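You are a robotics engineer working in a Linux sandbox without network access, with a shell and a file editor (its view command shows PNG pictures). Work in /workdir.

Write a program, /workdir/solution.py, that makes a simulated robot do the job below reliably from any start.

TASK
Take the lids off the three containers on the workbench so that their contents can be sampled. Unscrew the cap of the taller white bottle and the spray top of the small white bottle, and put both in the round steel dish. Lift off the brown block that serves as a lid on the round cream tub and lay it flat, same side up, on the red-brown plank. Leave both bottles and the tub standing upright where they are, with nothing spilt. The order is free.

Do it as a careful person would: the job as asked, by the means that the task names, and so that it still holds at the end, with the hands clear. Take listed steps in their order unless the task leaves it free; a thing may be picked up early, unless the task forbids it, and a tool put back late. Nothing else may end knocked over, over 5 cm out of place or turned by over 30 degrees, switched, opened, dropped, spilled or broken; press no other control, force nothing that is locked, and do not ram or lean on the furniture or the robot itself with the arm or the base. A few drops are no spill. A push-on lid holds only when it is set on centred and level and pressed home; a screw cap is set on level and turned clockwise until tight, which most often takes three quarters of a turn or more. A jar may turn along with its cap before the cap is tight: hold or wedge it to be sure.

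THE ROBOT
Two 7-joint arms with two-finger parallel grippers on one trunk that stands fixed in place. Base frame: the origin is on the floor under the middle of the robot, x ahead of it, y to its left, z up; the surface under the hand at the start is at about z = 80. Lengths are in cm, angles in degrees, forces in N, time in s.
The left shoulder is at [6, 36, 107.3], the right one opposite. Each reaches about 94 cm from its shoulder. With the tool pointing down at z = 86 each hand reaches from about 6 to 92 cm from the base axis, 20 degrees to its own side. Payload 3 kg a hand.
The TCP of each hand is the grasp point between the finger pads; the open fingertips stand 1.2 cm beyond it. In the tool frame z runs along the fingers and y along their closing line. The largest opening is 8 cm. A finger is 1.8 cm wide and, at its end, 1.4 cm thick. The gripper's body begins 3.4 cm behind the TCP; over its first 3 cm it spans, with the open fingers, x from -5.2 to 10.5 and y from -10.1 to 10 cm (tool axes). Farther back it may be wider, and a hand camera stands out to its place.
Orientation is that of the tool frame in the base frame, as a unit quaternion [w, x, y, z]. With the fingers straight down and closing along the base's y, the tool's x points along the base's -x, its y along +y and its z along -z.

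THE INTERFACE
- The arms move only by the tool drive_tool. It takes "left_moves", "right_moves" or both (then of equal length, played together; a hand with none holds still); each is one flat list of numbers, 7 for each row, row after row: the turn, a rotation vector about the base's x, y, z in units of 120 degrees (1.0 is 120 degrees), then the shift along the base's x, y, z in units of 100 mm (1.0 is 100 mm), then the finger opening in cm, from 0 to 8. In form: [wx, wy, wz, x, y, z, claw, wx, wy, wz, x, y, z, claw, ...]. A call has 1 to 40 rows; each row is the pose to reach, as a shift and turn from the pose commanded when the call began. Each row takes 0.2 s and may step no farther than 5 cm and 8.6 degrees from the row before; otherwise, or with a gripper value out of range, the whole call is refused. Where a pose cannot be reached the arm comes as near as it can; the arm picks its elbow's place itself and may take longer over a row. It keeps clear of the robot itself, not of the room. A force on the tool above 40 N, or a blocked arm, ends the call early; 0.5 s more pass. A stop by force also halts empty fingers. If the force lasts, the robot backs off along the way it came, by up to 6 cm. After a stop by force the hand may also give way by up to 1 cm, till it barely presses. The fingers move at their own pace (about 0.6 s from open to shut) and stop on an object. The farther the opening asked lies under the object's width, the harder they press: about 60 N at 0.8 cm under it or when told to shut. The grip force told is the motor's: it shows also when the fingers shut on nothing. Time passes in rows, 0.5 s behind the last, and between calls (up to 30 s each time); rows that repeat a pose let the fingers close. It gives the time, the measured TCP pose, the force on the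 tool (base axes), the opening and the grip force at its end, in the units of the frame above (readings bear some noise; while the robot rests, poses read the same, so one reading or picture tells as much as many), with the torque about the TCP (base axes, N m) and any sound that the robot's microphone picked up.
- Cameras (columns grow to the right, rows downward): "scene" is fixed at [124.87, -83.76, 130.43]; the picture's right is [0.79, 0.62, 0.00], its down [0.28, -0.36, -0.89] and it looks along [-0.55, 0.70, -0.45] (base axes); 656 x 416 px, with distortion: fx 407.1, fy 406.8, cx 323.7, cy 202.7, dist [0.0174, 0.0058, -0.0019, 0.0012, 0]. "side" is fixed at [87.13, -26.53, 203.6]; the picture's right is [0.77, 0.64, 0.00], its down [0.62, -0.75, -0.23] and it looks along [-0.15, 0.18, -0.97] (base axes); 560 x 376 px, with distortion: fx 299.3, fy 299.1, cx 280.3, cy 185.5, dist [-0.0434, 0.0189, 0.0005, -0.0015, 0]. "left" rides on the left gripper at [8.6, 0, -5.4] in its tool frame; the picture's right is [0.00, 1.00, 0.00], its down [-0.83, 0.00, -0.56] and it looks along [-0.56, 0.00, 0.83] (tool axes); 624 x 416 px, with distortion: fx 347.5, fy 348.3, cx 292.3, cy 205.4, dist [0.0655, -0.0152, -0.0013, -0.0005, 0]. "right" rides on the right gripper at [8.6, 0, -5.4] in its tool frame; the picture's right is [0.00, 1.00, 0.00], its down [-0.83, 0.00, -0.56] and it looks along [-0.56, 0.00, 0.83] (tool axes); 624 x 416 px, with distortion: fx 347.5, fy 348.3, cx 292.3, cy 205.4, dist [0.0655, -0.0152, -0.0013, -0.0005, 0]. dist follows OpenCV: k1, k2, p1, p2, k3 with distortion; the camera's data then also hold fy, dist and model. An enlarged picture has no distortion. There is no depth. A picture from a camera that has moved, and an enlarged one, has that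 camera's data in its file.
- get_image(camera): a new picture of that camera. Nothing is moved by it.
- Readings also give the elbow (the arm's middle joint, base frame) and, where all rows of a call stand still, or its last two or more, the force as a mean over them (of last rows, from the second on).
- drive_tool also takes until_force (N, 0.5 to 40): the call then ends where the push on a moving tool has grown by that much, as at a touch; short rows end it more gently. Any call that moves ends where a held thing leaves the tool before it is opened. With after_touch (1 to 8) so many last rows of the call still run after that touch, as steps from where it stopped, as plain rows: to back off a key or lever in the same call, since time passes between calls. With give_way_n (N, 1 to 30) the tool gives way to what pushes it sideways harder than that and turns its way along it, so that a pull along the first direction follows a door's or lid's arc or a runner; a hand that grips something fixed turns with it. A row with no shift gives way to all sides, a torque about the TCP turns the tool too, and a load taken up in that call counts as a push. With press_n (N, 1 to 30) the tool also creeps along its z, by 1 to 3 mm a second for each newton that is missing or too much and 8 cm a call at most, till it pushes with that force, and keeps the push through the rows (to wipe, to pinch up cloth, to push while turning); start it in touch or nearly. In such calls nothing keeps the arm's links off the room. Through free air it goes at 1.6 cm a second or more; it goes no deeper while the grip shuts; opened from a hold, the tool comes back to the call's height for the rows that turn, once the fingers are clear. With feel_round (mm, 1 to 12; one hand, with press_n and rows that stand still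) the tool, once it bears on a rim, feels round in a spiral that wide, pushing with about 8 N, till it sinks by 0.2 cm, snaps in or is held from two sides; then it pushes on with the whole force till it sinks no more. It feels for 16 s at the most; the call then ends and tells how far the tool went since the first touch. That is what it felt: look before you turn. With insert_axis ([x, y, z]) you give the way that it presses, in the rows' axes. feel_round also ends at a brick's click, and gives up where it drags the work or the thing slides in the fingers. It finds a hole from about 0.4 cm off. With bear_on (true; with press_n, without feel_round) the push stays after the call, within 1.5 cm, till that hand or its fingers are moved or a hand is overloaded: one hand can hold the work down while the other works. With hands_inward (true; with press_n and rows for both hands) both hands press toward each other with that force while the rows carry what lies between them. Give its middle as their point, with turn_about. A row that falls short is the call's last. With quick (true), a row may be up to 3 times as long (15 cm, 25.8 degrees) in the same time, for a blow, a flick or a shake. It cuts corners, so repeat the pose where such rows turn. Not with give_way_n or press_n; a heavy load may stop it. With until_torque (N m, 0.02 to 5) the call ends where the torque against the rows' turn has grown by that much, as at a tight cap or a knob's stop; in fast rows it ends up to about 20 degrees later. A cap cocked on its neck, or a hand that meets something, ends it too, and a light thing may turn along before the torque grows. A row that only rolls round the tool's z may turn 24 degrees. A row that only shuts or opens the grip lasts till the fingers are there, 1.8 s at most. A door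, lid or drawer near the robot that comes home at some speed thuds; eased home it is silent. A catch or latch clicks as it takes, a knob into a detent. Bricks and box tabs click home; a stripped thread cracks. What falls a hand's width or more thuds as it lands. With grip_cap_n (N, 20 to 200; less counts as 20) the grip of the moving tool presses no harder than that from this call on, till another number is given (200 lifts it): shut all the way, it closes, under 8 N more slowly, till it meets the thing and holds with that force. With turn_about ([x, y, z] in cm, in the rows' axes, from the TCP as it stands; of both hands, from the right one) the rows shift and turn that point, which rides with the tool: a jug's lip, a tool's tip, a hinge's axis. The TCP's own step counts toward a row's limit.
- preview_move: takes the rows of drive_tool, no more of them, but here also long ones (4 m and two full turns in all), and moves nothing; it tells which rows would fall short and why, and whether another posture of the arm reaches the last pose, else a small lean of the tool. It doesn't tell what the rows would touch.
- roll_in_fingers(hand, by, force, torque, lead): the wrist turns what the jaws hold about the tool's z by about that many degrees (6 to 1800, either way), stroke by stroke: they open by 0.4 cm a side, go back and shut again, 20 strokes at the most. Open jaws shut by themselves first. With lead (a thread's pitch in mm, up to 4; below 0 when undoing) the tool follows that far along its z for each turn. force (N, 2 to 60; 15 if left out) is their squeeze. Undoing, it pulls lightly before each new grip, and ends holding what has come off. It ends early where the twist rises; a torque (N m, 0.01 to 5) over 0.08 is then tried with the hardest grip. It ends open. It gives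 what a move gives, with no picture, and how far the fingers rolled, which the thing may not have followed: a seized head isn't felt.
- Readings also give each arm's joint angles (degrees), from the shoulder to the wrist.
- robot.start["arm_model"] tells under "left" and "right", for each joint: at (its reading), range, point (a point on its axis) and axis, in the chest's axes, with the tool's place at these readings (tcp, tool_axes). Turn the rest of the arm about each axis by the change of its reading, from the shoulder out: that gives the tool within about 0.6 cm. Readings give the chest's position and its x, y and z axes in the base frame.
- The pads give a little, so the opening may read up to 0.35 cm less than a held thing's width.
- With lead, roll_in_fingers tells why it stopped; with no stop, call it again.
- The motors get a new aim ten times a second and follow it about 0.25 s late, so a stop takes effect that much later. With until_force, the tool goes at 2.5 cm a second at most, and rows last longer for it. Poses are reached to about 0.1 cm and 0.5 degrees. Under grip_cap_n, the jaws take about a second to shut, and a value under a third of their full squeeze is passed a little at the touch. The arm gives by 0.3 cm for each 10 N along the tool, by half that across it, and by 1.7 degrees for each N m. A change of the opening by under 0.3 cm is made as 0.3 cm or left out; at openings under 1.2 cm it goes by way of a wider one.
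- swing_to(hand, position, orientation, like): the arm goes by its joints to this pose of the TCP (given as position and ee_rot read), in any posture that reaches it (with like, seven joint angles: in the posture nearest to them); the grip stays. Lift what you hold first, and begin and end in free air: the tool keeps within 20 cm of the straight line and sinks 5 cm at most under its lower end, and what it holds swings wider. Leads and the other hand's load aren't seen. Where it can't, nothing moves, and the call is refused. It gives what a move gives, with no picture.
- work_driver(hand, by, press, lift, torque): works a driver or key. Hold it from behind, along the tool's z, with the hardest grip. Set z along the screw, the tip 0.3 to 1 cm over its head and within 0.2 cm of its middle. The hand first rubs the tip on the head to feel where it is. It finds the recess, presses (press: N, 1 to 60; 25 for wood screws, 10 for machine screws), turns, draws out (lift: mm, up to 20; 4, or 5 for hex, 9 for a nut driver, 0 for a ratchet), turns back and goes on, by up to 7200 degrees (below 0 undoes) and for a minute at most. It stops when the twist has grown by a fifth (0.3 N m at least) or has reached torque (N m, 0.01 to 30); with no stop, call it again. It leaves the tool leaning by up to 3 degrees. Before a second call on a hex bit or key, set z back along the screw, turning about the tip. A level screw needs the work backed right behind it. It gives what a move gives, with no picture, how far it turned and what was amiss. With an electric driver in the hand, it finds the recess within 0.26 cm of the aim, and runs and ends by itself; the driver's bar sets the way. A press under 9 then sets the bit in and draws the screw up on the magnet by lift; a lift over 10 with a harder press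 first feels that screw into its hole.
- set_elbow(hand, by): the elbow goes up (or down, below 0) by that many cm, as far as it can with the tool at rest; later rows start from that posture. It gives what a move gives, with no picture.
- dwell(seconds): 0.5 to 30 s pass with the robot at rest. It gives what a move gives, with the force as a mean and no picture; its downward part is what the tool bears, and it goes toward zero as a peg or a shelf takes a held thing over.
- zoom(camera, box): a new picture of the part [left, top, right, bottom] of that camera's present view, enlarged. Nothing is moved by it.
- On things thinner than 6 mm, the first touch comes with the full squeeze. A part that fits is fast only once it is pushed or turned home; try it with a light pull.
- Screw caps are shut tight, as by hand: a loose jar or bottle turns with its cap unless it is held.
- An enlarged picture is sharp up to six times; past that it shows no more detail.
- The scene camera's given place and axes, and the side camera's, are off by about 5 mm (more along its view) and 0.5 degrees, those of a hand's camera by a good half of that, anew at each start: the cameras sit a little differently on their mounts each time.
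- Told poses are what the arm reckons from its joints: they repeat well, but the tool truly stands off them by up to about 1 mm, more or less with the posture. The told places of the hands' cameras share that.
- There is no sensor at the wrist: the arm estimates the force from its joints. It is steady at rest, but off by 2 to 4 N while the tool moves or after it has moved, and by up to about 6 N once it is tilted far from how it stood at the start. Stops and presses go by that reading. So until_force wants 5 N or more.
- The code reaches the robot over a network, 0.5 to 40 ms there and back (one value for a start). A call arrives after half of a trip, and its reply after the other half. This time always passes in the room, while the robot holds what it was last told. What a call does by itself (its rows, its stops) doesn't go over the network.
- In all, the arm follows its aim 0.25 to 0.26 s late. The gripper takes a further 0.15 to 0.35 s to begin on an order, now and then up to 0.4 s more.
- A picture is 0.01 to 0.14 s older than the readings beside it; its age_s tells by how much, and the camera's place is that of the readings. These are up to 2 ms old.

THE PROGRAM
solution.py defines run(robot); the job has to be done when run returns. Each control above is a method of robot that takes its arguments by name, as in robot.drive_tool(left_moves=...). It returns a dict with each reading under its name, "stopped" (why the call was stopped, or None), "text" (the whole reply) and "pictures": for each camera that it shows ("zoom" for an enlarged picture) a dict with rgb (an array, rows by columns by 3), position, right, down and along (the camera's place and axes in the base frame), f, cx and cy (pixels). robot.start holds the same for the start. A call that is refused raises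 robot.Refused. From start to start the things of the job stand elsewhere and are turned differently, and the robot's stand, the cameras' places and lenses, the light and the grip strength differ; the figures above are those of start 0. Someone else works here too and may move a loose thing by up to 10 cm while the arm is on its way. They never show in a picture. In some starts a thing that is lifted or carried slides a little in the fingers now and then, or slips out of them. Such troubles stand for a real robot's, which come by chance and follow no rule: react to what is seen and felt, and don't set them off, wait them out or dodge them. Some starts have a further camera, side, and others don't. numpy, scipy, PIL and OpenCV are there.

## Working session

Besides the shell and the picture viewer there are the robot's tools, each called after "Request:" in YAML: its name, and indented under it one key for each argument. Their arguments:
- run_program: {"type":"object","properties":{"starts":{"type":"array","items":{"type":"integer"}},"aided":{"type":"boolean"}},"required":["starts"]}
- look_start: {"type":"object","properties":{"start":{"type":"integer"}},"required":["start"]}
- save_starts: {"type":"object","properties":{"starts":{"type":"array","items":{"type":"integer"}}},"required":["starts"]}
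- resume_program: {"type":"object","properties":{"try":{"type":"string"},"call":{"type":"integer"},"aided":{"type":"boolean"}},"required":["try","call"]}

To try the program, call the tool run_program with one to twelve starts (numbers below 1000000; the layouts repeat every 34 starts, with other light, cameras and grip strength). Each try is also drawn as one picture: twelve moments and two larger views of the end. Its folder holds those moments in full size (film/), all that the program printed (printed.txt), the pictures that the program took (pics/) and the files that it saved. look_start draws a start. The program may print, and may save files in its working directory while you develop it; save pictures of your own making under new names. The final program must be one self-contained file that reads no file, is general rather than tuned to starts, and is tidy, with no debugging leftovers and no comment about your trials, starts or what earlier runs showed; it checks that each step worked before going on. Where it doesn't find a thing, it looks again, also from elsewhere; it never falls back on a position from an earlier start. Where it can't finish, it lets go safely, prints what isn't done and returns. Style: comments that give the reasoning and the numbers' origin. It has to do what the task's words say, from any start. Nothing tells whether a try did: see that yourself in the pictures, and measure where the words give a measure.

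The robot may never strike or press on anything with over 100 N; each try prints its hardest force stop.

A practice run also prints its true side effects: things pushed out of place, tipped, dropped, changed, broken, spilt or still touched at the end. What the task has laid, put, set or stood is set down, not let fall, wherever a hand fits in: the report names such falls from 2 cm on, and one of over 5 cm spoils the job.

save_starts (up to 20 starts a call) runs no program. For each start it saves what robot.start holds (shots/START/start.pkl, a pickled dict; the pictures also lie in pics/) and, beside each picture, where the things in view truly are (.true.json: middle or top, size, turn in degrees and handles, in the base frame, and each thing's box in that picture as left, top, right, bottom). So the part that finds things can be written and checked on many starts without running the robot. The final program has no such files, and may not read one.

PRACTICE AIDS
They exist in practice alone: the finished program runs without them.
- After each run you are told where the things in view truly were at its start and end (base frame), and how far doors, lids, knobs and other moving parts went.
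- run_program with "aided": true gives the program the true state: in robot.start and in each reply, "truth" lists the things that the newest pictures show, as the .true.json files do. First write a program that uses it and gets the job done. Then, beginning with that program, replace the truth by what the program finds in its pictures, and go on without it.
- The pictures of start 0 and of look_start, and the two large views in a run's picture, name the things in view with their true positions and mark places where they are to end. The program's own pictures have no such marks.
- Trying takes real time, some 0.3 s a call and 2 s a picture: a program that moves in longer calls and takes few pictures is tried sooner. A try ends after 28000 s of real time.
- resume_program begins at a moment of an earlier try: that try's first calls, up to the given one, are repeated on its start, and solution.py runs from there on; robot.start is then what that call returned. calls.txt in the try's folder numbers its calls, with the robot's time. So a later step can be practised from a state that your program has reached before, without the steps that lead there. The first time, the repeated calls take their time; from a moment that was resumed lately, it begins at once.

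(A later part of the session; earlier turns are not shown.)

```bash
cd /workdir && cat src/1_head.py src/2_kin.py
```

```text
"""Open two bottles and a tub on a workbench with a two-armed robot.

The right hand lays the block on the plank.  Then, for each bottle, it holds the body from the side
while the left hand unscrews the top and sets it in the dish.  A bottle that the two hands cannot
work on where it stands is carried, just clear of the bench, to the nearest spot where they can, and
is put back afterwards.  Things are found by fitting their outlines to the hand cameras' pictures,
and are looked at again before each approach and after each step.

Lengths are in cm, angles in degrees, forces in N.  The sizes of the things and of the hand's parts
were measured in enlarged pictures, unless a comment names another source.
"""
import itertools
from dataclasses import dataclass

import cv2
import numpy as np
from scipy.optimize import least_squares
from scipy.spatial.transform import Rotation

BENCH = 80.0                    # height of the bench top, as given with the task
UP = np.array([0.0, 0.0, 1.0])


@dataclass(frozen=True)
class Bottle:
    lid: str            # name of its screw top
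    radius: float       # of the body
    lid_radius: float
    grip_z: float       # TCP height over the bench at which the pads cover the top's ribbed band
    lean: float         # how far the turning hand leans away from the holding hand's camera


# The fingertips stand 1.2 beyond the TCP: at these heights they stay above the tall bottle's neck
# ring (13.1) and the small one's shoulder.  The holding hand's camera reaches 16.7 over the bench,
# higher than the small bottle; a lean of 22 degrees keeps the hands 1.2 apart there.
BOTTLES = {"tall bottle": Bottle("cap", 2.45, 1.4, 14.55, 0.0),
           "spray bottle": Bottle("spray top", 1.9, 1.2, 10.05, 22.0)}
BLOCK = np.array([11.0, 6.2, 3.0])
PLANK = np.array([38.0, 9.5, 1.8])
TUB_HEIGHT = 8.5

# For clearance, round things are stacks of upright posts: (radius, height of the top).
POSTS = {"tall bottle": [(2.5, 11.8), (1.5, 15.1)], "spray bottle": [(1.95, 8.8), (1.25, 12.4)],
         "tub": [(3.85, TUB_HEIGHT)], "dish": [(7.1, 3.8)], "cap": [(1.7, 2.8)], "spray top": [(2.1, 3.3)]}


class Trouble(Exception):
    """A step did not work out; the caller tidies up, looks again and may retry."""


def unit(v):
    return v / np.linalg.norm(v, axis=-1, keepdims=True)


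def turn(axis, degrees):
    return Rotation.from_euler(axis, degrees, degrees=True).as_matrix()


def direction(heading):
    return turn("z", heading)[:, 0]


def bearing(v):
    return float(np.degrees(np.arctan2(v[1], v[0])))


def at_height(xy, height):
    return np.array([xy[0], xy[1], BENCH + height])


def distance(a, b):
    return float(np.hypot(a[0] - b[0], a[1] - b[1]))


def pointing_down(heading, lean=0.0):
    """Tool axes with the fingers down and the camera looking along heading.  A positive lean tips
    the wrist that way, about the closing line, so that the pads stay upright."""
    return turn("z", heading) @ turn("y", lean) @ np.diag([-1.0, 1.0, -1.0])


def pointing_level(heading):
    """Tool axes with the fingers level along heading and the camera on top."""
    return turn("z", heading) @ np.array([[0.0, 0.0, 1.0], [0.0, -1.0, 0.0], [1.0, 0.0, 0.0]])


# ---------------------------------------------------------------- the robot's shape and kinematics

def box_surface(low, high, step):
    lines = [np.linspace(a, b, int(np.ceil((b - a) / step)) + 1) for a, b in zip(low, high)]
    grid = np.stack(np.meshgrid(*lines), -1).reshape(-1, 3)
    return grid[(np.isclose(grid, low) | np.isclose(grid, high)).any(1)]


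def hand_balls():
    """The hand as balls (x, y, z, radius) in the tool frame; flat faces are balls of no radius."""
    body = box_surface((-2.0, -10.1, -11.0), (2.0, 10.1, -3.4), 2.1)
    back_box = box_surface((-5.2, -1.7, -8.3), (-2.9, 1.7, -4.6), 2.1)
    faces = np.vstack([body, back_box])
    camera = [(9.2, 0, -6.8, 1.9), (6.3, 0, -8.2, 0.7), (4.0, 0, -9.1, 0.7)]
    fingers = [(0, side * y, z, 1.2) for side in (-1, 1) for y, z in ((4.7, 0.0), (5.6, -2.2))]
    flange = [(0, 0, -back, 4.5) for back in (14.5, 17.5, 20.5, 23.0, 25.0)]
    grip_handle = [(x, side * 6.5, -13.1, 2.3) for side in (-1, 1) for x in (-1.3, 1.3)]
    return np.vstack([np.c_[faces, np.zeros(len(faces))], camera, fingers, flange, grip_handle])


HAND = hand_balls()


def post_clearance(centres, radii, posts):
    """Least gap between balls (..., n, 3) and upright posts (rows of x, y, radius, top z)."""
    out = np.linalg.norm(centres[..., None, :2] - posts[:, :2], axis=-1) - posts[:, 2]
    over = centres[..., None, 2] - posts[:, 3]
    gap = np.hypot(np.maximum(out, 0), np.maximum(over, 0)) + np.minimum(np.maximum(out, over), 0)
    return (gap.min(-1, initial=99.0) - radii).min(-1)


def hand_clearance(poses, posts):
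    """Least gap between the hand alone and the posts, for each pose (position, axes)."""
    centres = np.array([p + HAND[:, :3] @ axes.T for p, axes in poses])
    return post_clearance(centres, HAND[:, 3], posts)


def between(start, end, step, step_degrees):
    """Poses along the straight way from start to end, without the first."""
    shift = end[0] - start[0]
    swing = Rotation.from_matrix(end[1] @ start[1].T).as_rotvec()
    n = int(np.ceil(max(1.0, np.linalg.norm(shift) / step, np.degrees(np.linalg.norm(swing)) / step_degrees)))
    return [(start[0] + shift * t, Rotation.from_rotvec(swing * t).as_matrix() @ start[1])
            for t in np.arange(1, n + 1) / n]


def along(poses, step=4.0, step_degrees=15.0):
    """The way through the poses, filled in."""
    return poses[:1] + [pose for a, b in zip(poses, poses[1:]) for pose in between(a, b, step, step_degrees)]


class Kinematics:
    """One arm, from the joint axes in robot.start.  Methods take many sets of joint angles at once."""

    # Kept from each joint's ends.  The elbow is at full stretch at 27 degrees, where the arm
    # cannot follow a line any more, so it keeps 30 from its lower end at 6.
    KEEP = np.array([[8, 8, 8, 30, 8, 8, 8], [8] * 7]).T * [1, -1]

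    def __init__(self, start, side):
        model = start["arm_model"][side]
        chest, chest_axes = np.array(start["chest position"]), np.array(start["chest axes"])
        self.at = np.array(model["at"])
        self.limits = np.array(model["range"]) + self.KEEP
        self.point = np.array(model["point"]) @ chest_axes + chest
        self.axis = unit(np.array(model["axis"]) @ chest_axes)
        self.tcp = np.array(model["tcp"]) @ chest_axes + chest
        self.tool = Rotation.from_matrix((np.array(model["tool_axes"]) @ chest_axes).T).as_matrix()
        self.shoulder = self.point[0]

        # Balls round the links: (joints that carry it, centre, radius).  The forearm's slim end
        # runs 8 to one side of its axis; the last joint's motor lies 10.7 behind the flange.
        p, a = self.point, self.axis
        forearm = a[4] * np.sign(a[4] @ (p[4] - p[3]))
        balls = [(2, p[1] + (p[2] - p[1]) * t, 6.5) for t in (0.0, 0.25, 0.5, 0.75)]
        balls += [(3, p[3] + d * a[3], 6.0) for d in (-5.5, 0.0, 5.5)]
        balls += [(4, p[4] - d * forearm, 5.8) for d in (35, 30, 25, 20)]
        balls += [(5, p[4] - d * forearm + 8 * a[5], 4.0) for d in (16, 11, 6)]
        balls += [(5, p[4] + d * a[5], 5.3) for d in (0, 4, 8)]
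        balls += [(6, (p[4] + p[6] - 10.7 * self.tool[:, 2]) / 2, 4.8)]
        balls += [(7, self.tcp + self.tool @ ball[:3], ball[3]) for ball in HAND]
        self.link, self.centre, self.radius = (np.array(column) for column in zip(*balls))

    def frames(self, q):
        """Rotation and shift of each link from where it stood in the model."""
        angles = np.radians(np.atleast_2d(q) - self.at)
        rotations, shifts = [np.broadcast_to(np.eye(3), (len(angles), 3, 3))], [np.zeros((len(angles), 3))]
        for angle, axis, point in zip(angles.T[..., None, None], self.axis, self.point):
            cross = np.cross(np.eye(3), axis)
            joint = np.eye(3) + np.sin(angle) * cross + (1 - np.cos(angle)) * (cross @ cross)
            shifts.append(shifts[-1] + np.einsum("nij,nj->ni", rotations[-1], point - joint @ point))
            rotations.append(rotations[-1] @ joint)
        return np.stack(rotations, 1), np.stack(shifts, 1)

    def balls(self, q):
        rotations, shifts = self.frames(q)
        return np.einsum("nkij,kj->nki", rotations[:, self.link], self.centre) + shifts[:, self.link]

    def pose(self, q):
        rotations, shifts = self.frames(q)
        return rotations[0, 7] @ self.tcp + shifts[0, 7], rotations[0, 7] @ self.tool

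    def solve(self, pose, q, steps=30):
        """Damped least squares from each first guess in q; gives the angles and which arrived."""
        q = np.array(np.atleast_2d(q), float)
        lever = 30.0                            # cm that weigh as much as a radian
        for _ in range(steps):
            rotations, shifts = self.frames(q)
            tcp = rotations[:, 7] @ self.tcp + shifts[:, 7]
            twist = Rotation.from_matrix(pose[1] @ (rotations[:, 7] @ self.tool).transpose(0, 2, 1))
            error = np.c_[(pose[0] - tcp) / lever, twist.as_rotvec()]
            arrived = np.linalg.norm(error, axis=1) < 3e-3
            if arrived.all():
                break
            axes = np.einsum("nkij,kj->nki", rotations[:, :7], self.axis)
            points = np.einsum("nkij,kj->nki", rotations[:, :7], self.point) + shifts[:, :7]
            jacobian = np.concatenate([np.cross(axes, tcp[:, None] - points) / lever, axes], 2)
            damped = jacobian.transpose(0, 2, 1) @ jacobian + 2e-3 * np.eye(6)
            step = (jacobian @ np.linalg.solve(damped, error[..., None]))[..., 0]
            step /= np.maximum(1, np.abs(step).max(1, keepdims=True) / 0.4)
            q = np.clip(q + np.degrees(step), *self.limits.T)
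        return q, arrived

    def guesses(self, pose):
        """First guesses with the elbow up: turned toward the pose or swung out to either side."""
        toward = bearing(pose[0] - self.shoulder) * self.axis[0, 2]
        if pose[1][2, 2] < -0.5:                # fingers down: wrist straight, hand at any roll
            return np.array([[toward + out, 20, -out, 100, 0, 60, roll]
                             for out in (0, -25, 25) for roll in (-160, -45, 70)])
        return np.array([[toward + out, 55, -out, 90, twist, 55, 0]
                         for out in (-40, -15, 10, 35) for twist in (-120, 120)])

    def follow(self, poses, q=None):
        """Joint paths (path, pose, joint) through all the poses, one for each guess that gets through."""
        q, arrived = self.solve(poses[0], self.guesses(poses[0]) if q is None else q)
        paths = q[arrived, None]
        for pose in poses[1:]:
            if len(paths):
                q, arrived = self.solve(pose, paths[:, -1], steps=12)
                smooth = np.abs(q - paths[:, -1]).max(1) < 35
                paths = np.concatenate([paths, q[:, None]], 1)[arrived & smooth]
        return paths

    def slack(self, path):
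        """How many degrees the joints keep in hand along a path."""
        return float(np.minimum(path - self.limits[:, 0], self.limits[:, 1] - path).min())

    def room(self, path, posts, other=None):
        """Least gap, along a joint path, to the posts, of the links to the bench, and to the other
        arm (its balls' centres and radii).  Links must keep 2 more from the other arm than from
        things, as the robot picks its elbow itself; the gap between the hands is fixed by design."""
        centres = self.balls(path)
        links = self.link < 7
        gaps = [post_clearance(centres, self.radius, posts).min(),
                (centres[:, links, 2] - self.radius[links]).min() - BENCH]
        if other is not None:
            big = other[1] > 3
            apart = np.linalg.norm(centres[:, :, None] - other[0][big], axis=-1) - other[1][big]
            gaps.append((apart.min(-1) - self.radius).min() - 2)
            big = self.radius > 3
            apart = np.linalg.norm(centres[:, big, None] - other[0], axis=-1) - other[1]
            gaps.append((apart.min(-1) - self.radius[big]).min() - 2)
        return float(min(gaps))

    def best_path(self, poses, posts, other=None, q=None):
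        """The roomiest joint path through the poses as (merit, path); None if none keeps MARGIN."""
        best = None
        for path in self.follow(poses, q):
            room = self.room(path, posts, other)
            merit = min(room, 3.0) + min(self.slack(path), 20.0) / 10 - np.abs(path[:, 2]).mean() / 200
            if room >= MARGIN and (best is None or merit > best[0]):
                best = merit, path
        return best


MARGIN = 1.0        # least planned gap: things are located to about 0.3, the arm model is good to 0.6
```

```bash
cd /workdir && cat src/4_plan.py src/5_motion.py
```

```text
# ---------------------------------------------------------------- planning

HOLD_Z = 5.9        # the level hand's back box hangs 5.2 under the TCP, which leaves it 0.7 over the bench
STAND_OFF = 2.5     # the level hand comes down this far short of the bottle, then moves in
HOVER_Z = 23.0      # TCP height at which the hand, level or pointing down, clears the tallest thing (15.1)
CARRY_LIFT = 0.4    # a bottle is carried this far over the bench, so that it would stay upright if it slid


def posts_of(things, without=()):
    """The things as upright posts.  things maps names to (x, y, heading, height of the foot)."""
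    posts = []
    for name, (x, y, heading, foot) in things.items():
        if name in without:
            continue
        if name in POSTS:
            posts += [(x, y, radius, BENCH + foot + top) for radius, top in POSTS[name]]
        else:
            size, count = (PLANK, 8) if name == "plank" else (BLOCK, 3)
            piece = size[0] / count
            for s in (np.arange(count) - (count - 1) / 2) * piece:
                centre = np.array([x, y]) + s * direction(heading)[:2]
                posts.append((*centre, np.hypot(piece, size[1]) / 2, BENCH + foot + size[2]))
    return np.array(posts).reshape(-1, 4)


def raised(pose, height):
    return at_height(pose[0], height), pose[1]


@dataclass
class Opening:
    """How the two hands work on a bottle."""
    merit: float
    hold_heading: float
    hold_joints: np.ndarray     # right arm, hovering over its stand-off
    turn_heading: float         # left hand at the start of a stroke
    turn_lean: float
    stroke: float
    turn_joints: np.ndarray     # left arm, hovering over the top


def hold_poses(xy, heading):
    """Hover, stand-off and grasp of the holding hand."""
    grasp = at_height(xy, HOLD_Z), pointing_level(heading)
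    short = grasp[0] - STAND_OFF * direction(heading), grasp[1]
    return [raised(short, HOVER_Z), short, grasp]


def plan_strokes(left, bottle, xy, heading, posts, holder):
    """The longest stroke of the left hand over a bottle that is held along heading.  Its closing
    line stays within 45 degrees of square to the holder, so that the fingers miss that one's camera."""
    top = at_height(xy, bottle.grip_z)
    offsets = np.arange(-45, 46, 15)
    plans = []
    for facing, lean in ((heading, bottle.lean), (heading + 180, -bottle.lean)):
        poses = [(top, pointing_down(facing + offset, lean)) for offset in offsets]
        free = hand_clearance(poses, posts) >= MARGIN
        spans = [(a, b) for a, b in itertools.combinations(range(len(poses)), 2) if b - a >= 3 and free[a:b + 1].all()]
        for a, b in sorted(spans, key=lambda span: span[0] - span[1]):
            way = along([raised(poses[a], HOVER_Z), poses[a]])[:-1] + poses[a:b + 1]
            way += along([poses[b], raised(poses[b], HOVER_Z)])[1:]
            found = left.best_path(way, posts, holder)
            if found:
                stroke = offsets[b] - offsets[a]
                plans.append((found[0] + stroke / 45, facing + offsets[a], lean, stroke, found[1][0]))
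                break
    return max(plans, key=lambda plan: plan[0], default=None)


def plan_opening(left, right, bottle, xy, posts):
    """The best way to hold and unscrew a bottle at xy, or None."""
    holds = []
    for heading in range(-20, 121, 10):
        poses = hold_poses(xy, heading)
        if hand_clearance(poses[1:], posts).min() >= MARGIN:
            found = right.best_path(along(poses)[::-1], posts)
            if found:
                holds.append((found[0], heading, found[1]))
    plans = []
    for merit, heading, path in sorted(holds, key=lambda hold: -hold[0]):
        strokes = plan_strokes(left, bottle, xy, heading, posts, (right.balls(path[0])[0], right.radius))
        if strokes:
            plans.append(Opening(merit + strokes[0], heading, path[-1], *strokes[1:]))
        if len(plans) == 3:
            break
    return max(plans, key=lambda plan: plan.merit, default=None)


def plan_shift(left, bottle, start, end, posts):
    """How the left hand carries a bottle by its top from start to end: (tool axes, joints at hover)."""
    line = np.linspace(at_height(start, 0), at_height(end, 0), 20)
    if post_clearance(line, bottle.radius, posts) < MARGIN:
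        return None
    # With the pads along the way, a bottle that slid in them would be left standing, not pushed over.
    way = bearing(line[-1] - line[0])
    for askew, lean in itertools.product((0, 25, -25, 50, -50, 75, -75), (0, -20, 20)):
        plans = []
        for heading in (way + askew, way + askew + 180):
            axes = pointing_down(heading, lean)
            ends = [(at_height(xy, bottle.grip_z), axes) for xy in (start, end)]
            poses = along([raised(ends[0], HOVER_Z), *ends, raised(ends[1], HOVER_Z)], step=2.5)
            found = hand_clearance(poses, posts).min() >= MARGIN and left.best_path(poses, posts)
            if found:
                plans.append((found[0], axes, found[1][0]))
        if plans:
            return max(plans, key=lambda plan: plan[0])[1:]
    return None


def plan_station(left, right, bottle, xy, posts, is_bare):
    """The nearest bare spot to which a bottle can be carried and where it can be opened with room to spare."""
    fallback = None
    for reach in (4, 7, 10, 14, 18, 23, 29):
        if fallback and reach > 2 * fallback[1]:
            break
        plans = []
        for heading in range(90, 331, 30):
            spot = np.asarray(xy[:2]) + reach * direction(heading)[:2]
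            opening = is_bare(spot) and plan_shift(left, bottle, xy, spot, posts) \
                and plan_opening(left, right, bottle, spot, posts)
            if opening:
                plans.append((opening.merit, spot))
        if plans:
            merit, spot = max(plans, key=lambda plan: plan[0])
            if merit > 8.0:             # of 12 at most: gaps of 2 and more, joints with slack, long strokes
                return spot
            fallback = fallback or (spot, reach)
    return fallback and fallback[0]


def plan_block(right, block, plank, posts):
    """How the right hand takes the block and lays it along the plank, as near the middle as it
    reaches: (grasp pose, shift along the plank, turn of the block, joints at hover), or None."""
    # The fingertips end 0.5 over the block's underside, clear of the tub, which is the wider.
    pick = at_height(block, block[3] + 1.75)
    align = (plank[2] - block[2] + 90) % 180 - 90
    toward = np.sign((right.shoulder[:2] - plank[:2]) @ direction(plank[2])[:2])
    for shift, lean in itertools.product((0, 3, 6, 9, 11.5, -4, -8), (0, -12, 12, -24, 24)):
        plans = []
        for heading, spin in itertools.product((block[2], block[2] + 180), (align, align - 180 * np.sign(align))):
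            grasp = pick, pointing_down(heading, lean)
            way = block_way(grasp, block, plank, toward * shift, spin)
            poses = along([raised(grasp, HOVER_Z), grasp, *way, raised(way[-1], HOVER_Z)])
            found = hand_clearance(poses, posts).min() >= MARGIN and right.best_path(poses, posts)
            if found:
                plans.append((found[0] - abs(spin) / 90, grasp, toward * shift, spin, found[1][0]))
        if plans:
            return max(plans, key=lambda plan: plan[0])[1:]
    return None


def block_way(grasp, block, plank, shift, spin):
    """From the grasp: up by 2, over to the plank while turning, and down onto it."""
    lifted = at_height(grasp[0], max(block[3], PLANK[2]) + 3.75)
    laid = at_height(plank[:2] + shift * direction(plank[2])[:2], PLANK[2] + 1.75)
    over = np.r_[laid[:2], lifted[2]]
    way = [(lifted + (over - lifted) * t, turn("z", spin * t) @ grasp[1]) for t in (0, 0.5, 1)]
    return way + [(laid, way[-1][1])]


# ---------------------------------------------------------------- moving the hands

class Hand:
    """One arm's controls.  rig holds the robot, its last readings and the known things."""

    def __init__(self, rig, side):
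        self.rig, self.side = rig, side
        self.kin = Kinematics(rig.reading, side)
        self.aim = self.pose            # the commanded pose, from which drive_tool's rows count
        self.claw = 8.0

    def read(self, name):
        return np.array(self.rig.reading[f"{self.side}_{name}"])

    @property
    def pose(self):
        w, x, y, z = self.read("ee_rot")
        return self.read("position"), Rotation.from_quat([x, y, z, w]).as_matrix()

    @property
    def joints(self):
        return self.read("joint angles")

    @property
    def balls(self):
        return self.kin.balls(self.joints)[0], self.kin.radius

    def holds(self, width):
        """Whether the fingers press on something about that wide (the pads give by up to 0.35)."""
        return -0.5 < self.read("finger_gap") - width < 0.4 and self.read("finger_force") > 8

    def drive(self, poses, **options):
        """Play the poses as rows.  Gives why the robot stopped early, or None."""
        for first in range(0, len(poses), 40):
            rows = [[*Rotation.from_matrix(axes @ self.aim[1].T).as_rotvec(degrees=True) / 120,
                     *(position - self.aim[0]) / 10, self.claw] for position, axes in poses[first:first + 40]]
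            stopped = self.rig.call("drive_tool", **{f"{self.side}_moves": np.ravel(rows).tolist()}, **options)
            self.aim = self.pose if stopped else poses[first:first + 40][-1]
            if stopped:
                return stopped
        return None

    def go(self, *poses, step=4.0, **options):
        """Go through the poses along straight lines; anything met on the way is trouble."""
        stopped = self.drive(along([self.aim, *poses], step, 8.0)[1:], **options)
        miss = np.linalg.norm(self.pose[0] - poses[-1][0])
        if stopped or miss > 1.0:
            self.aim = self.pose
            raise Trouble(f"the {self.side} hand did not arrive: {stopped or 'out of reach'}")

    def nudge(self, shift, **options):
        self.go((self.aim[0] + shift, self.aim[1]), **options)

    def rise(self, height=HOVER_Z):
        if self.aim[0][2] < BENCH + height - 0.5:
            self.go(raised(self.aim, height))

    def set_claw(self, opening, force=None):
        self.claw = opening
        self.drive([self.aim], **({"grip_cap_n": force} if force else {}))

    def touch_down(self, height):
        """Lower to that TCP height and up to 0.5 beyond, ending at the first touch.  The force
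        reading wanders by up to 4 in motion, hence 7."""
        if self.aim[0][2] > BENCH + height + 1.5:
            self.go(raised(self.aim, height + 1.2), step=2.0)
        return self.drive(between(self.aim, raised(self.aim, height - 0.5), 0.25, 8.0), until_force=7)

    def travel(self, pose, joints):
        """Go to a pose in free air and take up that posture.  The arm swings by its joints, at the
        lowest of several heights at which the swing keeps 3 from everything."""
        posts, other = posts_of(self.rig.things), self.rig.other(self).balls
        best = None
        for height in (HOVER_Z, HOVER_Z + 7, HOVER_Z + 14, HOVER_Z + 22):
            ends = [self.kin.follow(along([end, raised(end, max(height, end[0][2] - BENCH))]), q)
                    for end, q in ((self.aim, self.joints), (pose, joints))]
            if all(len(end) for end in ends):
                swing = np.linspace(ends[0][0, -1], ends[1][0, -1], 25)
                room = self.kin.room(swing, posts, other)
                if best is None or room > best[0]:
                    best = room, height, swing
                if room >= 3:
                    break
        if best is None or best[0] < 0:
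            raise Trouble(f"no free way for the {self.side} hand")
        _, height, swing = best
        self.rise(height)
        # Short swings cannot stray far from the way that was checked.
        pieces = int(np.ceil(max(1.0, np.abs(swing[-1] - swing[0])[:6].max() / 70)))
        for q in np.linspace(swing[0], swing[-1], pieces + 1)[1:]:
            position, axes = self.kin.pose(q)
            x, y, z, w = Rotation.from_matrix(axes).as_quat()
            stopped = self.rig.call("swing_to", hand=self.side, position=position.tolist(),
                                    orientation=[float(v) for v in (w, x, y, z)], like=q.tolist())
            self.aim = self.pose
            if stopped:
                raise Trouble(f"the {self.side} arm's swing was stopped: {stopped}")
        self.go(pose)

    def visit(self, poses, clear_of=None):
        """Travel to the first of the poses that the arm reaches with room to spare."""
        posts, other = posts_of(self.rig.things), self.rig.other(self).balls
        for pose in poses:
            paths = [path for path in self.kin.follow([pose], np.vstack([self.joints, self.kin.guesses(pose)]))
                     if self.kin.room(path, posts, other) >= 3
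                     and (clear_of is None or self.kin.room(path, posts, clear_of) >= 3)]
            if paths:
                # An upright elbow (joint 3 near 0) first, then the shortest swing.
                path = min(paths, key=lambda p: 3 * abs(p[0, 2]) + np.abs(p[0] - self.joints).max() / 3)
                return self.travel(pose, path[0])
        raise Trouble(f"the {self.side} hand finds no place to go")

    def park(self):
        """Out of the other arm's way: high up in front of its own shoulder."""
        y = self.kin.shoulder[1]
        self.visit([(at_height((42, y + np.sign(y) * out), 38), pointing_down(0)) for out in (4, 14)])
```

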